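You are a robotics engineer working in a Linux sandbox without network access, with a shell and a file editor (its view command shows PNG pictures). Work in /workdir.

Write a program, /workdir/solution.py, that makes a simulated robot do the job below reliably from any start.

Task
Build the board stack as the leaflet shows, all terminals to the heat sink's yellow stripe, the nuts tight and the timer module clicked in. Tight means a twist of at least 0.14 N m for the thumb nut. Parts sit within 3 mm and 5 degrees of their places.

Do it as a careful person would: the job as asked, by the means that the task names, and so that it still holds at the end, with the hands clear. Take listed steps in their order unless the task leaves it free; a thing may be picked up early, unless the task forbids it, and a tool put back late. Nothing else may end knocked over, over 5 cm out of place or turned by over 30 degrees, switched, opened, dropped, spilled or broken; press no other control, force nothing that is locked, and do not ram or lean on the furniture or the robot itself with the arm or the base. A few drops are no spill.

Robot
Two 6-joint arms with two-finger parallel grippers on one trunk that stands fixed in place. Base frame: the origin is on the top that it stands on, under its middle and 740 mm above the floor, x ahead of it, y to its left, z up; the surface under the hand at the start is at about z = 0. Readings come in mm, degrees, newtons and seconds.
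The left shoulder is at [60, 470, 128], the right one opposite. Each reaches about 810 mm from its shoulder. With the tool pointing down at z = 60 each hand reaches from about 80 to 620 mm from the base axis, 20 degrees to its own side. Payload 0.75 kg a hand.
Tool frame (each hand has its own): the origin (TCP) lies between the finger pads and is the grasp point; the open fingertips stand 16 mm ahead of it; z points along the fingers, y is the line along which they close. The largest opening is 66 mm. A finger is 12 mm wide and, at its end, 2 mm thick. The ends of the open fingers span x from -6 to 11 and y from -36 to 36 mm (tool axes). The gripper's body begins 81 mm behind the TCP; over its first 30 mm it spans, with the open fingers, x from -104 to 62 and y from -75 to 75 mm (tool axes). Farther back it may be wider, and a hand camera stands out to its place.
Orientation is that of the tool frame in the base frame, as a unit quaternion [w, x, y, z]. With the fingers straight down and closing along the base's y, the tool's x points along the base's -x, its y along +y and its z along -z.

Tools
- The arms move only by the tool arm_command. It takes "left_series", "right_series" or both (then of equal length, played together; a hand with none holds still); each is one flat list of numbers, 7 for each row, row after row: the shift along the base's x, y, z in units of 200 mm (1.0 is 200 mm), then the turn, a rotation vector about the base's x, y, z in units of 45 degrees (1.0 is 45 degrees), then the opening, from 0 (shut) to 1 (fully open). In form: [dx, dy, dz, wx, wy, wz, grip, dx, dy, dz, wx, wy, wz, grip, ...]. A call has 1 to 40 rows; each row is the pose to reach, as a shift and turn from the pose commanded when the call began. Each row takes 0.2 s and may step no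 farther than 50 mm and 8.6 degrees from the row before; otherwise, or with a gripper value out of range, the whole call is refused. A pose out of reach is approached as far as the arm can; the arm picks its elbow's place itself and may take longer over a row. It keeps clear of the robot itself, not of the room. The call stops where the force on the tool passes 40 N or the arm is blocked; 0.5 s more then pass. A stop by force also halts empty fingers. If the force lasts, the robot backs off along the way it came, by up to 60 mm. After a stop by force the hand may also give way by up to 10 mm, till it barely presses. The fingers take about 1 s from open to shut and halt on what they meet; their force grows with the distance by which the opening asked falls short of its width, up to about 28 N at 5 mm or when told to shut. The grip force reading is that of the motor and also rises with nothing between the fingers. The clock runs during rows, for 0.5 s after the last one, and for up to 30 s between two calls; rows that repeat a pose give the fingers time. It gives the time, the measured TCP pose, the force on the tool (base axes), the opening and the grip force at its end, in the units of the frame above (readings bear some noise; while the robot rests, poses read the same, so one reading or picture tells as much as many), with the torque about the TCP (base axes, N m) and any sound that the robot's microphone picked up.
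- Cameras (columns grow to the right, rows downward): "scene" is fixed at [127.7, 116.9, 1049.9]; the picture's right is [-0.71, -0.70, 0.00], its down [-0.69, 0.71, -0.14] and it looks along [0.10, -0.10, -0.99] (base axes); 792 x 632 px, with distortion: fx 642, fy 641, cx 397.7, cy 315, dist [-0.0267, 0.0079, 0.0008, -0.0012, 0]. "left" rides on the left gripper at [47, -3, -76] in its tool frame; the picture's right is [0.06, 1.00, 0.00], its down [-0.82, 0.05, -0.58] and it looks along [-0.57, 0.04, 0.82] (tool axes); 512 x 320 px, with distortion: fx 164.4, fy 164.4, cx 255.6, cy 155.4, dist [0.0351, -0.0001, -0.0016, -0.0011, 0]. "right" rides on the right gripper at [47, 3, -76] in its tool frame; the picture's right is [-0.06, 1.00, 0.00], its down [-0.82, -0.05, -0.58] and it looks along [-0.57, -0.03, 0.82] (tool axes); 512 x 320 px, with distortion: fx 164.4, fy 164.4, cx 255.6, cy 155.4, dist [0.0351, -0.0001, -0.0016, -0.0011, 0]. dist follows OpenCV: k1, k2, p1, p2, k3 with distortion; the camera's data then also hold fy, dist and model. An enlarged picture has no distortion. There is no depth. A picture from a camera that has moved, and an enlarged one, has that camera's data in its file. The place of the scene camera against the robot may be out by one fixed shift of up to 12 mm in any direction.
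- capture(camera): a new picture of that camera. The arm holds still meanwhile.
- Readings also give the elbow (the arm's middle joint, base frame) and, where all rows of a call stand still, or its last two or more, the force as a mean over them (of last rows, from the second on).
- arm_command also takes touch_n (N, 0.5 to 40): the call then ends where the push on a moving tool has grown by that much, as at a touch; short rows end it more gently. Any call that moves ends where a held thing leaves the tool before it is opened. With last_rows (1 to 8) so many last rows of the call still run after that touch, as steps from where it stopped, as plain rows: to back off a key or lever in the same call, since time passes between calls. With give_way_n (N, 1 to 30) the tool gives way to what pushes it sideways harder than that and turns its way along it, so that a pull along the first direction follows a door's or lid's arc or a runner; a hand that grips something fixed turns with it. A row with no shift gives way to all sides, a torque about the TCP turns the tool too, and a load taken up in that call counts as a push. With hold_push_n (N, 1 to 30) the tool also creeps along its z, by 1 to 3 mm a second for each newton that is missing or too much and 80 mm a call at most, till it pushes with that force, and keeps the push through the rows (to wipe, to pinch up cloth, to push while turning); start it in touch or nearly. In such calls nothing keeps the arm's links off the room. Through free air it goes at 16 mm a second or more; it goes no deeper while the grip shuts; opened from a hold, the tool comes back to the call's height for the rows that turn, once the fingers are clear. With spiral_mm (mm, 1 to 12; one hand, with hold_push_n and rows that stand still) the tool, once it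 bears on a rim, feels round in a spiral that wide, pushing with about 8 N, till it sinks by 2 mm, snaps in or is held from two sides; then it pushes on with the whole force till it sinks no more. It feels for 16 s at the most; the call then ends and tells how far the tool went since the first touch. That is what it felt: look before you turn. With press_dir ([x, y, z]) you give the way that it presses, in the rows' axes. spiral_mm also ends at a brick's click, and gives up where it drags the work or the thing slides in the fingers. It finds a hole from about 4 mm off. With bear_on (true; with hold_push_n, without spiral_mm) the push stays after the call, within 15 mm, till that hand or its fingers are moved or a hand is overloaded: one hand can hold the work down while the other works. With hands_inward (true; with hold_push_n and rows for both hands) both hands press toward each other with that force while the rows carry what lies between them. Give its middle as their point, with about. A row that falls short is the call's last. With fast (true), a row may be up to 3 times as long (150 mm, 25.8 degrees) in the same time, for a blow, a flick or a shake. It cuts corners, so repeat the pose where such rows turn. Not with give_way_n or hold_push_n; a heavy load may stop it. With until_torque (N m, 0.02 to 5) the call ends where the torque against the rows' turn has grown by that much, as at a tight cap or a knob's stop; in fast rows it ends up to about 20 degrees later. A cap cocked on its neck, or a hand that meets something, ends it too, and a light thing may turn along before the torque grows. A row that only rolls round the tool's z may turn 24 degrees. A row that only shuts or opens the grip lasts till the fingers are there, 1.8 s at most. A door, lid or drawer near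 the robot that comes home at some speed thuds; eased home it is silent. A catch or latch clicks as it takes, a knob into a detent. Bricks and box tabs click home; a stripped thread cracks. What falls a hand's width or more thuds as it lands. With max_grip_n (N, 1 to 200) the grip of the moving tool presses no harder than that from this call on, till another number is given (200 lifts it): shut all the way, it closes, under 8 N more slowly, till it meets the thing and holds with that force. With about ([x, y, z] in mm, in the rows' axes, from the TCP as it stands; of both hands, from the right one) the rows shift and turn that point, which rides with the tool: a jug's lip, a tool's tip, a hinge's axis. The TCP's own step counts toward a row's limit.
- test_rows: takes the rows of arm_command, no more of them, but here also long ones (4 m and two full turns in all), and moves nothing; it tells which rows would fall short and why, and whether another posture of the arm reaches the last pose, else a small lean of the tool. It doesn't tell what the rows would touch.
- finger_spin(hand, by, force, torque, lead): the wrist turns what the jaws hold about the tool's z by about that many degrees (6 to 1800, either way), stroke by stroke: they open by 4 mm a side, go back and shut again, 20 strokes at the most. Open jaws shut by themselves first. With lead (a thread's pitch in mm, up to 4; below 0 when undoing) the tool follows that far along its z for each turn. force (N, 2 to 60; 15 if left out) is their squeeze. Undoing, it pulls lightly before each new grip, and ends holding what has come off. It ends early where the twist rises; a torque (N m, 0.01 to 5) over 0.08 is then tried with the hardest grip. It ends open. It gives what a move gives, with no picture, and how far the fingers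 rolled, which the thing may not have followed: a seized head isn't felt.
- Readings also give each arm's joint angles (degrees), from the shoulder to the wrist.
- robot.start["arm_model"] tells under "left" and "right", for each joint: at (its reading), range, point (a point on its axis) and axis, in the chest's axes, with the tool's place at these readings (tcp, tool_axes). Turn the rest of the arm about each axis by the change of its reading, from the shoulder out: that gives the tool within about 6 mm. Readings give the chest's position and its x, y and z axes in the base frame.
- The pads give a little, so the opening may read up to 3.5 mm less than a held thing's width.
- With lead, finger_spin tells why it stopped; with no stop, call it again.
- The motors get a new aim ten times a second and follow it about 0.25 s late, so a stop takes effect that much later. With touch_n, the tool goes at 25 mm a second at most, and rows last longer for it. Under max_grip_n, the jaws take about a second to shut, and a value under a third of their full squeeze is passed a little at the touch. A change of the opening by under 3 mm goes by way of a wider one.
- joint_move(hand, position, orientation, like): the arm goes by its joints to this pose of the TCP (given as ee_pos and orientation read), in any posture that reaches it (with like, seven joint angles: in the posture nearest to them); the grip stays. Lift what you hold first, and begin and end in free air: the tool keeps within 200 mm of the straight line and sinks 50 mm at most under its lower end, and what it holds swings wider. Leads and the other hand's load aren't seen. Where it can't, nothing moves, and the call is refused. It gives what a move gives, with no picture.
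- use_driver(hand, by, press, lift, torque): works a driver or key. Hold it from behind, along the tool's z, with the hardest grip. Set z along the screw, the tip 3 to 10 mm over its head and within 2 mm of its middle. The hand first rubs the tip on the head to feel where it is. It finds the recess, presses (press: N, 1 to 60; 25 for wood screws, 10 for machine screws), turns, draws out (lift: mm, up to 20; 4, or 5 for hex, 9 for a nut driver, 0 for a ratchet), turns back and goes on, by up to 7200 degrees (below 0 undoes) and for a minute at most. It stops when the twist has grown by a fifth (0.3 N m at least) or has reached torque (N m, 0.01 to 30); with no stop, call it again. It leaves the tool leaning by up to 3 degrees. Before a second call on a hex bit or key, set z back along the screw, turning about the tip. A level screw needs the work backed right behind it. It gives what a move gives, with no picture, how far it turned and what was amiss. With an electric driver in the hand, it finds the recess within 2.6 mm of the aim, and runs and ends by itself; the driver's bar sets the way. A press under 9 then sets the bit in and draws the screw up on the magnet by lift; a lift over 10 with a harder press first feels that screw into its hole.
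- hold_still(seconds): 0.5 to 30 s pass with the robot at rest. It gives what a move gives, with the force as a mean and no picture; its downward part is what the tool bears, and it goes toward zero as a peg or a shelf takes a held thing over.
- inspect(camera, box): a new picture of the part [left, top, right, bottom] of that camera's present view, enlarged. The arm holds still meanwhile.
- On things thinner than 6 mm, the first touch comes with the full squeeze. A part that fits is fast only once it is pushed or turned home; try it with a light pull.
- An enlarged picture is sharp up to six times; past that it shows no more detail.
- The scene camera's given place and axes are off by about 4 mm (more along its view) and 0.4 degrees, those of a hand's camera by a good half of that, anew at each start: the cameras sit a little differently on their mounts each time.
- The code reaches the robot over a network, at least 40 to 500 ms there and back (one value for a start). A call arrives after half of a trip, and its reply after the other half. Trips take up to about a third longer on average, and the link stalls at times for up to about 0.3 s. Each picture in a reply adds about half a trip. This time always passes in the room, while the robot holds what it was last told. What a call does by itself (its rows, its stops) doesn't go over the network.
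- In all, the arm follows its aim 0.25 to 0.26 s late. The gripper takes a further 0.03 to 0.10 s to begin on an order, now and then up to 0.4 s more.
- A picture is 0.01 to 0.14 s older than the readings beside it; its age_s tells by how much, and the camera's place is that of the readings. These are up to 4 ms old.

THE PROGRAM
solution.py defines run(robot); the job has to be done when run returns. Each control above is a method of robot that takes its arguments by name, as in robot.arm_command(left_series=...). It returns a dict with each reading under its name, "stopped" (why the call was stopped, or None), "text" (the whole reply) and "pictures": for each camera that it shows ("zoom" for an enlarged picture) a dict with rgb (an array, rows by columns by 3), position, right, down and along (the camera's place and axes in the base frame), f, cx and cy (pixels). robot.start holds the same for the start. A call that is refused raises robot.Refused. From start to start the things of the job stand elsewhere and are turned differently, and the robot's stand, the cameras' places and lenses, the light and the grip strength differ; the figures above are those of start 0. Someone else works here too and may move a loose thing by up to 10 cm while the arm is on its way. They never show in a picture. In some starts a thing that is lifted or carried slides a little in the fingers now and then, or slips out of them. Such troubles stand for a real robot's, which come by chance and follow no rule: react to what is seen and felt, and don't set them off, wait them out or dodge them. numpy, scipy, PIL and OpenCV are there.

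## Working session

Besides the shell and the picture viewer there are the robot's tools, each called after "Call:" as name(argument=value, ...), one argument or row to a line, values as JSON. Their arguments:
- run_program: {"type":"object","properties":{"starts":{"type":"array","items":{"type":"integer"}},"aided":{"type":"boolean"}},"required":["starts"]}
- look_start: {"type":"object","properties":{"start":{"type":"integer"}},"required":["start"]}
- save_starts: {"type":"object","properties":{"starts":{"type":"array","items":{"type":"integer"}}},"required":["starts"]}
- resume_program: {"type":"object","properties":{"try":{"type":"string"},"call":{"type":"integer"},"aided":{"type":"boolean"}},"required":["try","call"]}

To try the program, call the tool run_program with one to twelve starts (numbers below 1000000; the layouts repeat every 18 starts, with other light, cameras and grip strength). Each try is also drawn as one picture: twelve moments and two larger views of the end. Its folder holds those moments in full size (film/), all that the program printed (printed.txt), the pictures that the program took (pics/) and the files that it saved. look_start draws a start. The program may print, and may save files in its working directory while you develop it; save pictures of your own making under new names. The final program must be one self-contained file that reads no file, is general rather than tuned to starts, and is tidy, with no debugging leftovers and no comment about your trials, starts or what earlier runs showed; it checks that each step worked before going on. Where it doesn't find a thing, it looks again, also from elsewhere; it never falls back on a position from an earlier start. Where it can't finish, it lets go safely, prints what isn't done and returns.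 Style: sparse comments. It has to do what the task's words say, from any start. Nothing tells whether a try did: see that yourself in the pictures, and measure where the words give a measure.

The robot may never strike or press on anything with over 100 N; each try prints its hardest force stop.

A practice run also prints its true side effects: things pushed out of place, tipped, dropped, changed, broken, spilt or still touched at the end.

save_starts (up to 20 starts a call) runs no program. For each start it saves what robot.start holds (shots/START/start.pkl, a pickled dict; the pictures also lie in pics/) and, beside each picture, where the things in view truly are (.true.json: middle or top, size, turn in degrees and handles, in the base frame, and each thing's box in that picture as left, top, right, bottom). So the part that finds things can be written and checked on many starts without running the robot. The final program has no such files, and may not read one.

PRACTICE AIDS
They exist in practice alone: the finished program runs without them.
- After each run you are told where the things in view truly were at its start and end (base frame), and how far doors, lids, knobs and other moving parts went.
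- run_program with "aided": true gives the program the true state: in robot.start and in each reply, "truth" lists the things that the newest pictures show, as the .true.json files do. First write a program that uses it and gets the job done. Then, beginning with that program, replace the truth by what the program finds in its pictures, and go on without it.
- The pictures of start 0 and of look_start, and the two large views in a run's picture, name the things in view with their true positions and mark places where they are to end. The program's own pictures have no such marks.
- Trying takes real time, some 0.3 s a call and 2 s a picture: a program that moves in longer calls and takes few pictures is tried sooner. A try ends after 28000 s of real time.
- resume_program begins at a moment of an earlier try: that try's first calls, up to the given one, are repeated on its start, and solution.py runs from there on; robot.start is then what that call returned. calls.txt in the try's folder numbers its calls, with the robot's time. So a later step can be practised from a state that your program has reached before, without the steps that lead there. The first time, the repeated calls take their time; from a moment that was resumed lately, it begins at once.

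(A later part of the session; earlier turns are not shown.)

```bash
cd /workdir; cat src/10_math.py src/20_shape.py src/25_parts.py
```

```text
"""Builds the board stack: three boards, eight spacers, four thumb nuts and the timer module.

Lengths are in mm. A pose is a 4x4 matrix. Parts are located by fitting their edges in the
hand cameras' pictures; the same fits calibrate the arms as the job goes on.
"""
import itertools

import cv2
import numpy as np
from scipy.spatial.transform import Rotation

HANDS = ("left", "right")
SIDE = {"left": 1, "right": -1}
OTHER = {"left": "right", "right": "left"}
EX, EY, EZ = np.eye(3)
norm = np.linalg.norm


class Trouble(Exception):
    """A step did not work."""


# ---------------------------------------------------------------- geometry

def unit(v):
    v = np.asarray(v, float)
    return v / (norm(v, axis=-1, keepdims=True) + 1e-12)


def rot(v):
    return cv2.Rodrigues(np.asarray(v, float))[0]


def rotvec(R):
    return Rotation.from_matrix(R).as_rotvec()


def turn(axis, degrees):
    return rot(np.asarray(axis) * np.radians(degrees))


def swing(a, b):
    """The least rotation that takes direction a to direction b."""
    c = np.cross(a, b)
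    return rot(unit(c) * np.arctan2(norm(c), np.dot(a, b)))


def angle(a, b):
    return np.degrees(np.arccos(np.clip(unit(a) @ unit(b), -1, 1)))


def heading(v):
    return np.degrees(np.arctan2(v[1], v[0]))


def wrap(degrees):
    return (degrees + 180) % 360 - 180


def pose(p=(0, 0, 0), R=np.eye(3)):
    T = np.eye(4)
    T[:3, :3], T[:3, 3] = R, p
    return T


def inv(T):
    return pose(-T[:3, :3].T @ T[:3, 3], T[:3, :3].T)


def apply(T, X):
    return np.asarray(X, float) @ T[:3, :3].T + T[:3, 3]


def shifted(T, d):
    return pose(T[:3, 3] + d, T[:3, :3])


def nudged(T, x):
    return pose(T[:3, 3] + x[:3], rot(x[3:]) @ T[:3, :3])


def offset(A, B):
    """The shift and turn x for which nudged(B, x) is A."""
    return np.r_[A[:3, 3] - B[:3, 3], rotvec(A[:3, :3] @ B[:3, :3].T)]


def mean_pose(poses):
    return nudged(poses[0], np.mean([offset(T, poses[0]) for T in poses], 0))


DOWN = np.diag([-1.0, 1.0, -1.0])


# ---------------------------------------------------------------- shapes

class Shape:
    """Boxes, upright cylinders and flat marks. Edges are sampled with an outward direction
    and a tone: 1 where the inside is brighter, -1 where darker, 0 where unknown. An edge
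    with a facing counts only when it is seen from that side."""

    def __init__(self):
        self.boxes, self.cylinders, self.sides, self.edges = [], [], [], []

    def add_edge(self, X, along, out, tone=0, facing=0):
        self.edges.append(np.c_[X, 0 * X + along, 0 * X + out, np.full(len(X), tone), 0 * X + facing])

    def line(self, a, b, out, n, tone=0, facing=0):
        a, b = np.array(a, float), np.array(b, float)
        self.add_edge(a + np.outer((np.arange(n) + 0.5) / n, b - a), unit(b - a), out, tone, facing)

    def rect(self, x, y, z, lx, ly, nx, ny, tone=0, far_only=False):
        centre, u, v = np.array([x, y, z]), EX * lx / 2, EY * ly / 2
        for side, span, n in ((v, u, nx), (-v, u, nx), (u, v, ny), (-u, v, ny)):
            self.line(centre + side - span, centre + side + span, unit(side), n, tone, -side * far_only)

    def ring(self, x, y, z, r, n, tone=0):
        a = (np.arange(n) + 0.5) * 2 * np.pi / n
        out = np.c_[np.cos(a), np.sin(a), 0 * a]
        self.add_edge(out * r + (x, y, z), np.cross(EZ, out), out, tone)

    def box(self, x, y, z0, z1, lx, ly, n=0):
        self.boxes.append(((x - lx / 2, y - ly / 2, z0), (x + lx / 2, y + ly / 2, z1)))
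        for sx, sy in itertools.product((-1, 1), repeat=2) if n else ():
            corner = x + sx * lx / 2, y + sy * ly / 2
            self.line((*corner, z0), (*corner, z1), (sx, sy, 0), n)

    def cylinder(self, x, y, z0, z1, r, n=0):
        self.cylinders.append((x, y, z0, z1, r))
        self.sides += [(x, y, z0 + (z1 - z0) * (i + 0.5) / n, r) for i in range(n)]

    def include(self, other, at):
        x, y, z = at
        self.boxes += [tuple(np.add(b, at)) for b in other.boxes]
        self.cylinders += [tuple(np.add(c, (x, y, z, z, 0))) for c in other.cylinders]
        self.sides += [tuple(np.add(s, (x, y, z, 0))) for s in other.sides]
        self.edges += [e + np.r_[at, np.zeros(10)] for e in other.edges]

    def samples(self, eye):
        """Rows of point, tangent, outward direction, tone and facing, as seen from eye."""
        rows = list(self.edges)
        if self.sides:
            S = np.array(self.sides)
            d = (eye - S[:, :3]) * (1, 1, 0)
            c = np.minimum(S[:, 3] / (norm(d, axis=1) + 1e-9), 1)[:, None]
            for s in (-1, 1):
                out = unit(d) * c + s * np.cross(EZ, unit(d)) * np.sqrt(1 - c * c)
                rows.append(np.c_[S[:, :3] + out * S[:, 3:], np.tile(EZ, (len(S), 1)), out, np.zeros((len(S), 4))])
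        return np.vstack(rows)

    def hides(self, X, eye, grow=-0.15):
        """Which of the points the solids hide from eye."""
        D = eye - X
        D = np.where(np.abs(D) < 1e-6, 1e-6, D)[:, None]
        X = X[:, None]
        hidden = np.zeros(len(X), bool)
        if self.boxes:
            B = np.array(self.boxes)
            a, b = (B[:, 0] - grow - X) / D, (B[:, 1] + grow - X) / D
            near, far = np.minimum(a, b).max(2), np.maximum(a, b).min(2)
            hidden |= (np.maximum(near, 0) < np.minimum(far, 1)).any(1)
        if self.cylinders:
            C = np.array(self.cylinders)
            P = X[..., :2] - C[:, :2]
            dd, pd = (D[..., :2] ** 2).sum(2), (P * D[..., :2]).sum(2)
            root = np.sqrt(np.maximum(pd * pd - dd * ((P * P).sum(2) - (C[:, 4] + grow) ** 2), 0))
            a, b = (C[:, 2] - grow - X[..., 2]) / D[..., 2], (C[:, 3] + grow - X[..., 2]) / D[..., 2]
            near = np.maximum((-pd - root) / dd, np.minimum(a, b))
            far = np.minimum((-pd + root) / dd, np.maximum(a, b))
            hidden |= (np.maximum(near, 0) < np.minimum(far, 1)).any(1)
        return hidden

    def depth(self, X):
        """Distance of the points from the solids; negative inside."""
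        X = np.asarray(X, float)[:, None]
        best = np.full(len(X), np.inf)
        if self.boxes:
            B = np.array(self.boxes)
            d = np.maximum(B[:, 0] - X, X - B[:, 1])
            best = np.minimum(best, (norm(np.maximum(d, 0), axis=2) + np.minimum(d.max(2), 0)).min(1))
        if self.cylinders:
            C = np.array(self.cylinders)
            d = np.stack([norm(X[..., :2] - C[:, :2], axis=2) - C[:, 4],
                          np.maximum(C[:, 2] - X[..., 2], X[..., 2] - C[:, 3])], 2)
            best = np.minimum(best, (norm(np.maximum(d, 0), axis=2) + np.minimum(d.max(2), 0)).min(1))
        return best


# The heat sink's frame lies on the table, x along it, the yellow stripe towards -y. A board's
# frame lies in its upper face, the terminals towards -y. Small parts have theirs in the middle.
STUDS = [(-63, 22), (-63, -22), (63, 22), (63, -22)]
SINK_TOP, STANDOFF_TOP, STUD_TOP = 23.5, 29.5, 93.0
PCB, SPACER_LENGTH, NUT_LENGTH = 2.0, 24.0, 14.0
SOCKET_Y, SOCKET_DEPTH = 12.0, 7.0
BOARDS = ("tan board", "green board", "blue board")
FINGERTIP = np.array([2.7, 0.0, 16.0])
LEAFLET_LEAN = 31.5


def sink_shape():
    s = Shape()
    s.box(0, 0, 0, 3, 200, 110)
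    s.rect(0, 0, 0.3, 200, 110, 24, 14, -1)
    s.rect(0, 0, 3, 200, 110, 24, 14, -1, far_only=True)
    s.box(0, 0, 3, SINK_TOP, 155.7, 73.5)
    s.rect(0, 0, SINK_TOP, 155.7, 73.5, 24, 12, 1)
    s.rect(0, -33.3, SINK_TOP, 99.7, 6.5, 16, 3)
    for x, y in STUDS:
        s.box(np.sign(x) * 74, np.sign(y) * 33, 3, 12, 28, 28)
        s.cylinder(x, y, SINK_TOP, STANDOFF_TOP, 5.5)
        s.cylinder(x, y, STANDOFF_TOP, STUD_TOP - 1, 2.8, 20)
    return s


def board_shape(*fittings):
    s = Shape()
    s.box(0, 0, -PCB, 0, 140, 58)
    s.rect(0, 0, 0, 140, 58, 22, 10, far_only=True)
    s.rect(0, 0, -PCB, 140, 58, 22, 10)
    s.rect(-21, -8.5, 0, 50.3, 5.7, 10, 2, 1)
    s.rect(25, -7.7, 1, 22, 7.5, 5, 2, -1)
    for x, y in STUDS:
        s.ring(x, y, 0, 6.05, 14, 1)
        s.ring(x, y, 0, 3.45, 10)
    for x in (-23.5, 23.5):
        s.box(x, -20.3, 0, 11.7, 41.2, 12.6)
        s.rect(x, -20.3, 11.7, 41.2, 12.6, 8, 3)
    for x, fitting in zip((-32, 0, 32), fittings):
        if fitting == "coil":
            s.cylinder(x, 12, 0, 15, 13)
        elif fitting == "relay":
            s.box(x, 12, 0, 15.7, 21.9, 21.9)
            s.rect(x, 12, 15.7, 21.9, 21.9, 5, 5, 1)
        else:
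            s.box(x, SOCKET_Y, 0, SOCKET_DEPTH, 25, 19)
            s.rect(x, SOCKET_Y, SOCKET_DEPTH, 25, 19, 6, 5)
            s.rect(x, 4, SOCKET_DEPTH, 10.2, 2.9, 5, 2, 1)
    return s


def spacer_shape():
    s = Shape()
    s.cylinder(0, 0, -12, 12, 6, 12)
    for z in (-12, 12):
        s.ring(0, 0, z, 6, 28)
        s.ring(0, 0, z, 4.04, 18, -1)
    return s


def nut_shape():
    s = Shape()
    s.cylinder(0, 0, -3, 7, 9.8, 6)
    s.cylinder(0, 0, -7, -3, 6.5, 3)
    for z, r, n, tone in ((7, 9.7, 40, 0), (-3, 9.7, 40, 0), (-7, 6.5, 28, 0), (7, 3.3, 18, -1), (-7, 3.3, 18, -1)):
        s.ring(0, 0, z, r, n, tone)
    return s


def timer_shape():
    s = Shape()
    s.box(0, 0, -7, 14, 26, 20, 7)
    s.rect(0, 0, 14, 26, 20, 12, 10)
    s.rect(0, 0, -7, 26, 20, 12, 10)
    s.rect(0, -8.5, 14.1, 10, 3.6, 6, 3)
    s.box(0, 0, -14, -7, 17, 10)
    return s


def fingertips_shape(gap):
    s = Shape()
    for side in (-1, 1):
        tip = FINGERTIP + side * gap / 2 * EY
        near, far, inward = tip + 5.05 * EX, tip - 5.05 * EX, -side * EY
        s.line(far, near, inward, 12, -1)
        s.line(near + side * 1.3 * EY, near + (6.8, side * 9.9, -20), EZ, 14, -1)
        s.line(far, far + (-6.8, side * 2.1, -20), inward, 14, -1)
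    return s


def fingers_shape(gap):
    s = Shape()
    for side, back in itertools.product((-1, 1), range(0, 80, 4)):
        inner, outer = gap / 2 + 0.1 * back, gap / 2 + min(3 + 0.43 * back, 27)
        s.box(FINGERTIP[0], side * (inner + outer) / 2, 12 - back, 16 - back,
              min(13 + 0.68 * back, 58), outer - inner)
    return s


def gripper_balls(gap):
    """Rows of x, y, z and radius that cover the gripper."""
    balls = [(53, 0, -79, 15), (35, 0, -84, 9), (-50, 0, -135, 16)]
    for back in (0.8, 3, 6, 10, 15, 21, 28, 36, 45, 55, 66):
        inner, outer = 0.1 * back, min(1.4 + 0.43 * back, 27)
        r = (outer - inner) / 2
        for side, across in itertools.product((-1, 1), (-1, 0, 1)):
            balls.append((FINGERTIP[0] + across * (5 + 0.36 * back - 0.7 * r),
                          side * (gap / 2 + inner + r), 16 - back, r))
    balls += [(x, y, -97, 18) for x in (-10, 12) for y in range(-63, 64, 18)]
    balls += [(x, y, z, 21) for x, z in ((-80, -135), (-97, -124)) for y in (-10, 10)]
    balls += [(0, 0, z, 38) for z in (-135, -170, -205)]
    return np.array(balls, float)


def leaflet_shape():
    """The sheet, in a frame at the middle of its foot with z up the page."""
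    s = Shape()
    s.box(5, 0, 0, 300, 10, 424)
    return s


class Kind:
    """A sort of part. grip: where the fingertips close on it. size: its box about the origin."""

    def __init__(self, name, shape, low, high, grip, width, opening):
        self.name, self.shape, self.width, self.opening = name, shape, width, opening
        self.grip, self.foot = np.array(grip, float), -low[2]
        self.corners = np.array(list(itertools.product(*zip(low, high))), float)
        self.is_board, self.is_round = name in BOARDS, name in ("spacer", "nut")
        grid = np.array(list(itertools.product(*(np.linspace(a, b, 2 + int((b - a) / 10))
                                                 for a, b in zip(low, high)))))
        if self.is_round:
            grid[:, :2] = unit(grid[:, :2]) * high[0]
        self.balls = np.c_[grid, np.zeros(len(grid))]


def board_kind(name, fittings, far_face, height):
    return Kind(name, board_shape(*fittings), (-70, -29, -PCB), (70, 29, 16),
                (0, (far_face - 26.6) / 2, height), far_face + 26.6, 66)


TAN = board_kind(BOARDS[0], ("coil", "coil", "coil"), 25, 4.0)
GREEN = board_kind(BOARDS[1], ("coil", "relay", "coil"), 23, 4.0)
BLUE = board_kind(BOARDS[2], ("relay", "socket", "relay"), 21.5, 2.3)
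SPACER = Kind("spacer", spacer_shape(), (-6, -6, -12), (6, 6, 12), (0, 0, -1), 12, 28)
NUT = Kind("nut", nut_shape(), (-10, -10, -7), (10, 10, 7), (0, 0, 0), 20, 34)
TIMER = Kind("timer", timer_shape(), (-13, -10, -14), (13, 10, 14), (0, 0, 2), 20, 42)


class Part:
    def __init__(self, kind, T, fitted=False):
        self.kind, self.T, self.fitted = kind, T, fitted
        self.failures = 0

    @property
    def p(self):
        return self.T[:3, 3]
```

```bash
cd /workdir; cat src/30_view.py src/35_spot.py src/40_kin.py
```

```text
# ---------------------------------------------------------------- pictures

def camera_pose(picture):
    R = np.array([picture["right"], picture["down"], picture["along"]]).T
    return pose(picture["position"], Rotation.from_matrix(R).as_matrix())


def pick_pixels(image, uv):
    uv = uv.astype(np.float32)
    return cv2.remap(image, uv[..., 0], uv[..., 1], cv2.INTER_LINEAR, borderMode=cv2.BORDER_REPLICATE)


class View:
    """An undistorted picture, the camera's pose T and the things known to stand in the way."""

    def __init__(self, picture, T, blockers=()):
        self.rgb = np.asarray(picture["rgb"])
        self.f, self.centre = picture["f"], np.array([picture["cx"], picture["cy"]])
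        self.T, self.blockers = T, list(blockers)
        self.size = np.array(self.rgb.shape[1::-1])
        level = np.log(cv2.GaussianBlur(self.rgb.astype(np.float32), (0, 0), 0.8) + 40)
        grey = level.mean(2, keepdims=True)
        self.tones = np.dstack([grey, 1.5 * (level - grey)])

    def project(self, X):
        P = apply(inv(self.T), X)
        return P[..., :2] / np.maximum(P[..., 2:], 1) * self.f + self.centre

    def rays(self, uv):
        xy = (np.asarray(uv, float) - self.centre) / self.f
        return unit(np.concatenate([xy, np.ones_like(xy[..., :1])], -1) @ self.T[:3, :3].T)

    def at_height(self, uv, z):
        d = self.rays(uv)
        return self.T[:3, 3] + d * (z - self.T[2, 3]) / np.minimum(d[..., 2:], -1e-3)

    def scale(self, p):
        """Pixels to the mm at p."""
        return self.f / max(apply(inv(self.T), p)[2], 1)

    def shows(self, X, margin=3):
        X = np.atleast_2d(X)
        uv = self.project(X)
        seen = ((uv > margin) & (uv < self.size - 1 - margin)).all(1)
        for shape, T, grow in self.blockers:
            seen &= ~shape.hides(apply(inv(T), X), apply(inv(T), self.T[:3, 3]), grow)
        return seen

    def outline(self, shape, T):
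        """The visible edge samples: their numbers, points, pixels, outward normals and tones."""
        eye = apply(inv(T), self.T[:3, 3])
        S = shape.samples(eye)
        facing = ((eye - S[:, :3]) * S[:, 10:]).sum(1) >= 0
        index = np.flatnonzero(facing & self.shows(apply(T, S[:, :3])))
        index = index[~shape.hides(S[index, :3], eye)]
        S = S[index]
        X = apply(T, S[:, :3])
        uv = self.project(X)
        normal = unit(self.project(X + 0.01 * S[:, 3:6] @ T[:3, :3].T) - uv)[:, ::-1] * (1, -1)
        out = self.project(X + 0.01 * S[:, 6:9] @ T[:3, :3].T) - uv
        normal *= np.where((normal * out).sum(1) < 0, -1, 1)[:, None]
        return index, X, uv, normal, S[:, 9]

    def contrast(self, uv, normal, tone, half=1.0):
        """Strength of an edge across the normals at the pixels uv[sample, candidate]."""
        n = half * normal[:, None]
        step = pick_pixels(self.tones, uv - n) - pick_pixels(self.tones, uv + n)
        return norm(step, axis=2) * (step[..., 0] * tone[:, None] >= 0)

    def find_edges(self, uv, normal, tone, reach):
        """For each sample, how far along its normal the likeliest edge lies, and its strength."""
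        s = np.arange(-np.ceil(reach) - 1, np.ceil(reach) + 1.1, 0.5)
        g = self.contrast(uv[:, None] + s[:, None] * normal[:, None], normal, tone)
        peak = (g[:, 1:-1] >= g[:, :-2]) & (g[:, 1:-1] > g[:, 2:]) & (g[:, 1:-1] > 0.025)
        score = peak * g[:, 1:-1] / (g[:, 1:-1] + 0.1) * np.exp(-0.7 * (s[1:-1] / reach) ** 2)
        i, k = np.arange(len(uv)), score.argmax(1) + 1
        a, b, c = g[i, k - 1], g[i, k], g[i, k + 1]
        fine = np.clip(0.25 * (a - c) / np.minimum(a - 2 * b + c, -1e-9), -0.25, 0.25)
        return s[k] + fine, b * peak[i, k - 1]

    def slide(self, shape, T, reach):
        """T shifted across the view, by up to reach mm, to where the outline matches best."""
        _, X, uv, normal, tone = self.outline(shape, T)
        if len(X) < 8:
            return T
        scale = self.f / apply(inv(self.T), X)[:, 2]
        step = max(1.5 / np.median(scale), reach / 16)
        g = np.arange(-reach, reach + step / 2, step)
        moves = np.stack(np.meshgrid(g, g), -1).reshape(-1, 2)
        at = uv[:, None] + scale[:, None, None] * moves
        half = max(1.0, 0.7 * step * np.median(scale))
        across = self.contrast(at, normal, tone, half)
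        along = self.contrast(at, normal[:, ::-1] * (1, -1), 0 * tone, half)
        g = np.maximum(across - along, 0)
        score = (g / (g + 0.1)).mean(0) * (1 - 0.08 * (moves ** 2).sum(1) / reach ** 2)
        return shifted(T, self.T[:3, :2] @ moves[score.argmax()])


class Fit:
    """A shape's pose fitted to its edges in some views.

    spread is how far the pose may lie from the guess: three shifts (mm) and three turns
    (degrees), along the given axes. share is the part of the outline that found an edge."""

    def __init__(self, views, shape, guess, spread, reach=2.0, start=None, axes=np.eye(3)):
        self.T = guess if start is None else start
        weight = np.kron(np.eye(2), axes.T) / np.r_[spread[:3], np.radians(spread[3:])][:, None]
        prior = weight.T @ weight
        self.info, self.share, self.count = prior, 0.0, 0
        for fraction in (1, 0.7, 0.5, 0.3, 0.2, 0.1, 0, 0):
            rows = [r for r in (self.match(v, shape, reach * fraction) for v in views) if r]
            if not rows:
                return
            J, miss, strength, window = (np.concatenate(c) for c in zip(*rows))
            pull, x = offset(guess, self.T), np.zeros(6)
            for _ in range(4):
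                left = miss - J @ x
                w = strength / (strength + 0.08) / (1 + (left / (0.3 * window)) ** 2) ** 2 / (0.45 * window) ** 2
                self.info = J.T @ (w[:, None] * J) + prior
                x = np.linalg.solve(self.info, J.T @ (w * miss) + prior @ pull)
            self.T = nudged(self.T, x)
        good = (strength > 0.035) & (np.abs(miss - J @ x) < 0.45 * window)
        self.count, self.share = int(good.sum()), float(good.mean())

    def match(self, view, shape, reach):
        _, X, uv, normal, tone = view.outline(shape, self.T)
        if len(X) < 6:
            return None
        P = apply(inv(view.T), X)
        window = max(2.2, max(reach, 0.3) * view.f / np.median(P[:, 2]))
        miss, strength = view.find_edges(uv, normal, tone, window)
        g = np.c_[normal, -(normal * P[:, :2]).sum(1) / P[:, 2]] * view.f / P[:, 2:] @ view.T[:3, :3].T
        return np.c_[g, np.cross(X - self.T[:3, 3], g)], miss, strength, np.full(len(X), window)

    def error(self, p):
        """The likely error (mm) of the place of the point p, which rides with the shape."""
        J = np.c_[np.eye(3), np.cross(np.eye(3), p - self.T[:3, 3]).T]
        return float(np.sqrt(np.trace(J @ np.linalg.solve(self.info, J.T))))


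# ---------------------------------------------------------------- finding things

def straightened(picture):
    K = np.array([[picture["f"], 0, picture["cx"]], [0, picture["f"], picture["cy"]], [0, 0, 1]])
    lens = K.copy()
    lens[1, 1] = picture.get("fy", picture["f"])
    dist = np.array(picture.get("dist", np.zeros(5)), float)
    return {**picture, "rgb": cv2.undistort(np.asarray(picture["rgb"]), lens, dist, None, K)}


def grid_points(xs, ys, z=0.0):
    return np.stack(np.meshgrid(xs, ys, [z]), -1).reshape(-1, 3).astype(float)


def table_colour(views):
    """The commonest light, greyish colour where the views meet the table."""
    X = grid_points(np.arange(40, 420, 6), np.arange(-420, 420, 6))
    rgb = np.vstack([v.rgb[tuple(v.project(X[v.shows(X)]).astype(int).T[::-1])] for v in views]) + 1.0
    hue = np.log(rgb[:, ::2] / rgb[:, 1:2])
    keep = (rgb[:, 1] > 0.6 * np.percentile(rgb[:, 1], 90)) & (np.abs(hue) < 0.35).all(1)
    rgb, hue = rgb[keep], hue[keep]
    centre = np.median(hue[hue[:, 0] <= np.percentile(hue[:, 0], 60)], 0)
    for _ in range(4):
        near = norm(hue - centre, axis=1) < 0.05
        centre = hue[near].mean(0)
    return np.median(rgb[near], 0)


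class Blob:
    """A patch of a mask: its middle at a given height, and its size (mm) across the view."""

    def __init__(self, view, pixels, z):
        self.pixels = pixels
        self.p = view.at_height(pixels.mean(0), z)
        ray = self.p - view.T[:3, 3]
        flat = (view.rays(pixels) * norm(ray) @ swing(EZ, unit(ray) + 1e-6))[:, :2]
        self.area = len(pixels) / view.scale(self.p) ** 2 * (unit(ray) @ view.T[:3, 2])
        self.width, self.length = np.sort(cv2.minAreaRect(flat.astype(np.float32))[1]) + 1 / view.scale(self.p)
        centre, (u, v), yaw = cv2.minAreaRect(view.at_height(pixels, z)[:, :2].astype(np.float32))
        self.footprint = pose([*centre, z], turn(EZ, yaw + 90 * (u < v)))
        self.span = max(u, v), min(u, v)
        self.whole = (pixels.min(0) > 0).all() and (pixels.max(0) < view.size - 1).all()


class Colours:
    """A view's colours against the table's: red and blue as log ratios to green, and lightness."""

    def __init__(self, view, table):
        self.view = view
        level = np.log((cv2.GaussianBlur(view.rgb.astype(np.float32), (0, 0), 0.6) / table + 0.04) / 1.04)
        level = level.astype(np.float32)
        self.red, self.blue = level[..., 0] - level[..., 1], level[..., 2] - level[..., 1]
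        self.light = level.max(2)
        self.grain = float(np.clip(view.scale(view.at_height(view.size / 2, 0)), 0.4, 12))
        red, blue, light = self.red, self.blue, self.light
        self.bare = (np.abs(red) < 0.05) & (np.abs(blue) < 0.1) & (light > -0.5)
        self.dark = (light < -0.55) & (np.hypot(red, blue) < 0.22)
        self.yellow = (blue < -0.55) & (red > 0.05) & (red < 0.42) & (light > -0.25)
        self.gleam = light - self.background(light)
        self.pale = (red - self.background(red) > 0.035) & (red < 0.17) & (np.abs(blue + 0.04) < 0.12) & (self.gleam > -0.15)

    def background(self, channel):
        size = (int(70 * self.grain) | 1,) * 2
        weight = self.bare.astype(np.float32)
        return cv2.blur(channel * weight, size) / (cv2.blur(weight, size) + 0.01)

    def share(self, mask, X):
        """Which of the points show the mask; nan where they are out of sight."""
        seen = self.view.shows(X)
        out = np.full(len(X), np.nan)
        out[seen] = mask[tuple(np.round(self.view.project(X[seen])).astype(int).T[::-1])]
        return out

    def blobs(self, mask, z, close=0.0, least=20):
        mask = mask.astype(np.uint8)
        for operation, mm in ((cv2.MORPH_OPEN, 0.8), (cv2.MORPH_CLOSE, close)):
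            k = int(mm * self.grain) | 1
            mask = cv2.morphologyEx(mask, operation, cv2.getStructuringElement(cv2.MORPH_ELLIPSE, (k, k)))
        count, labels, stats, _ = cv2.connectedComponentsWithStats(mask)
        return [Blob(self.view, np.argwhere(labels == i)[:, ::-1], z) for i in range(1, count)
                if stats[i, cv2.CC_STAT_AREA] > max(6, 0.3 * least * self.grain ** 2)]

    def stripes(self):
        return [b.footprint for b in self.blobs(self.yellow | (self.blue < -0.3) & (self.red > 0.05) & (self.light > -0.1), SINK_TOP, 7)
                if 60 < b.span[0] < 125 and b.span[1] < 20]

    def parts(self, possible):
        """Rough guesses at the parts in view, at places for which possible(p) holds."""
        red, blue, light = self.red, self.blue, self.light
        masks = {TAN: (red > 0.14) & (blue < -0.13) & (blue > -0.55) & (light > -0.9),
                 GREEN: (red < -0.17) & (blue < -0.12) & (light > -1.1),
                 BLUE: (red < -0.12) & (blue > 0.33) & (light > -0.7)}
        found, covered = [], np.zeros(red.shape, np.uint8)
        for kind, mask in masks.items():
            blobs = [b for b in self.blobs(mask, 12, 6, 500)
                     if b.area > 700 and 45 < b.span[0] < 210 and 36 < b.span[1] < 125 and possible(b.p)]
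            if blobs:
                best = max(blobs, key=lambda b: b.area)
                found.append(Part(kind, best.footprint))
                cv2.fillConvexPoly(covered, cv2.convexHull(best.pixels.astype(np.int32)), 1)
        covered = cv2.dilate(covered, np.ones((int(5 * self.grain) | 1,) * 2, np.uint8))
        brass = (blue < -0.36) & (red > 0.1) & (red < 0.45) & (light > -0.95)
        for kind, mask, area, length, width in ((TIMER, (red > 0.47) & (light > -0.45), (260, 1150), 48, 15),
                                                (NUT, brass, (130, 520), 31, 11),
                                                (SPACER, self.pale, (45, 430), 36, 7)):
            for b in self.blobs(mask, kind.foot + 2, 1.5, area[0]):
                u, v = b.pixels.T
                if not (area[0] < b.area < area[1] and b.length < length and b.width > width and b.whole):
                    continue
                if covered[v, u].mean() > 0.6 or not possible(b.p):
                    continue
                if kind is SPACER and np.percentile(self.gleam[v, u], 90) < 0.1:
                    continue
                found.append(Part(kind, pose(b.p)))
                cv2.fillConvexPoly(covered, cv2.convexHull(b.pixels.astype(np.int32)), 1)
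        return found


def find_sink(colours):
    """The best fit of the heat sink to a yellow stripe in view, or None."""
    shape, view, fits = sink_shape(), colours.view, []
    for stripe, flip, along in itertools.product(colours.stripes(), (0, 180), (-12, 0, 12)):
        T = stripe @ pose(R=turn(EZ, flip)) @ pose((along, 33.3, -SINK_TOP))
        fits.append(Fit([view], shape, T, (20, 20, 8, 2, 2, 6), 5, view.slide(shape, T, 8)))
    return max((f for f in fits if f.share > 0.5), key=lambda f: f.count, default=None)


def find_leaflet(all_colours, sink):
    """The pose of the leaflet: where a sheet's outline best parts pale from not pale."""
    lean = turn(EY, LEAFLET_LEAN)
    along, up = np.linspace(-200, 200, 21), np.linspace(10, 110, 6)
    inside = np.array([(0, y, 9) for y in along] + [(0, s * 202, z) for z in up for s in (-1, 1)]) @ lean.T
    outside = inside + np.array([(-14, 0, -8)] * len(along) + [(0, s * 20, 0) for _ in up for s in (-1, 1)])
    feet = grid_points(np.arange(70, 330, 5), np.arange(-160, 161, 8)) + sink[:3, 3] * (1, 1, 0)
    best = -1, None
    for yaw in range(-15, 16, 3):
        R, score = turn(EZ, yaw), 0
        for c in all_colours:
            sheet = c.pale & (c.light > 0.05)
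            a, b = (c.share(sheet, (feet[:, None] + X @ R.T).reshape(-1, 3)) for X in (inside, outside))
            score = score + np.nan_to_num(a - b).reshape(len(feet), -1).sum(1)
        if score.max() > best[0]:
            best = score.max(), pose(feet[score == score.max()].mean(0), R @ lean)
    return best[1]


def resting_poses(kind, guess):
    """The ways a part may lie near a rough guess, the likely ones first."""
    x, y, _ = guess[:3, 3]
    if kind.is_board:
        tilts = [(EZ, 0, 2), (EZ, 0, 16)] + [(a, s * d, 11) for a, d in ((EX, 15), (EY, 8)) for s in (-1, 1)]
        return [[pose((x, y, z), guess[:3, :3] @ turn(EZ, flip) @ turn(axis, tilt))
                 for flip in (0, 180) for axis, tilt, z in tilts]]

    def around(R, z, yaws):
        return [pose((x, y, z), turn(EZ, yaw) @ R) for yaw in yaws]

    if kind is SPACER:
        return [around(np.eye(3), 13, [0]) + around(turn(EY, 90), 6, range(0, 180, 20))]
    if kind is NUT:
        return [around(np.eye(3), 8, [0]) + around(turn(EY, 180), 8, [0]), around(turn(EY, 90), 10, range(0, 360, 24))]
    sides = ((EX, 90, 10), (EX, -90, 10), (EY, 90, 13), (EY, -90, 13), (EX, 180, 14))
    return [around(np.eye(3), 14, range(0, 360, 20)),
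            [T for axis, tilt, z in sides for T in around(turn(axis, tilt), z, range(0, 360, 30))]]


def mark_shows(colours, T):
    """Whether the timer's yellow mark is where this pose puts it."""
    X = np.array([(x, -8.5, 14.2) for x in (-3, 0, 3)] + [(0, -10.5, z) for z in (-3, 3, 9)])
    X = X[~TIMER.shape.hides(X, apply(inv(T), colours.view.T[:3, 3]))]
    seen = colours.share((colours.blue < -0.5) & (colours.red < 0.45), apply(T, X)) if len(X) else []
    return np.nansum(seen) >= 2


def fit_part(colours, kind, guess):
    """The best fit of a resting part near a rough guess, or None."""
    view, best = colours.view, None
    for poses in resting_poses(kind, guess):
        for T in poses:
            T = pose(view.at_height(view.project(guess[:3, 3]), T[2, 3]), T[:3, :3])
            spread = (15, 15, 10, 12, 12, 10) if kind.is_board else (8, 8, 4, 1, 1, 20)
            fit = Fit([view], kind.shape, T, spread, 5 if kind.is_board else 2, view.slide(kind.shape, T, 9))
            if (best is None or fit.share > best.share) and (kind is not TIMER or mark_shows(colours, fit.T)):
                best = fit
        if best and best.share > 0.62:
            break
    return best if best and best.share > 0.5 and best.count > 25 else None


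# ---------------------------------------------------------------- arms

class Chain:
    """An arm's kinematics. Its angles: azimuth, shoulder, elbow, forearm roll, wrist, tool roll."""

    def __init__(self, start, hand):
        model, moving = start["arm_model"][hand], [0, 1, 3, 4, 5, 6]
        chest = pose(start["chest position"], np.array(start["chest axes"]).T)
        point = apply(chest, model["point"])[moving]
        axis = np.array(model["axis"])[moving] @ chest[:3, :3].T
        tool = chest @ pose(model["tcp"], Rotation.from_matrix(np.array(model["tool_axes"]).T).as_matrix())
        self.shoulder = point[1]
        self.length = norm([point[2] - point[1], point[4] - point[2], tool[:3, 3] - point[4]], axis=1)
        q = self.angles(tool)
        side = np.cross(EZ, point[4] - point[1])
        sign = np.sign((axis * [EZ, side, side, point[4] - point[2], side, tool[:3, 2]]).sum(1))
        room = np.radians(np.array(model["range"]) - np.array(model["at"])[:, None])[moving]
        self.limits = np.sort(q[:, None] + sign[:, None] * room)

    def angles(self, T):
        a, b, c = self.length
        w = T[:3, 3] - c * T[:3, 2] - self.shoulder
        elbow = np.arccos(np.clip((w @ w - a * a - b * b) / (2 * a * b), -1, 1))
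        azimuth = np.arctan2(w[1], w[0])
        lift = np.arctan2(norm(w[:2]), w[2]) - np.arctan2(b * np.sin(elbow), a + b * np.cos(elbow))
        W = (rot(EZ * azimuth) @ rot(EY * (lift + elbow))).T @ T[:3, :3]
        return np.array([azimuth, lift, elbow, np.arctan2(W[1, 2], W[0, 2]),
                         np.arccos(np.clip(W[2, 2], -1, 1)), np.arctan2(W[2, 1], -W[2, 0])])

    def links(self, q):
        """The elbow, the wrist and the tool's pose."""
        base = rot(EZ * q[0])
        elbow = self.shoulder + (base @ rot(EY * q[1]))[:, 2] * self.length[0]
        R = base @ rot(EY * (q[1] + q[2]))
        wrist = elbow + R[:, 2] * self.length[1]
        R = R @ rot(EZ * q[3]) @ rot(EY * q[4]) @ rot(EZ * q[5])
        return elbow, wrist, pose(wrist + R[:, 2] * self.length[2], R)

    def tool(self, q):
        return self.links(q)[2]
```

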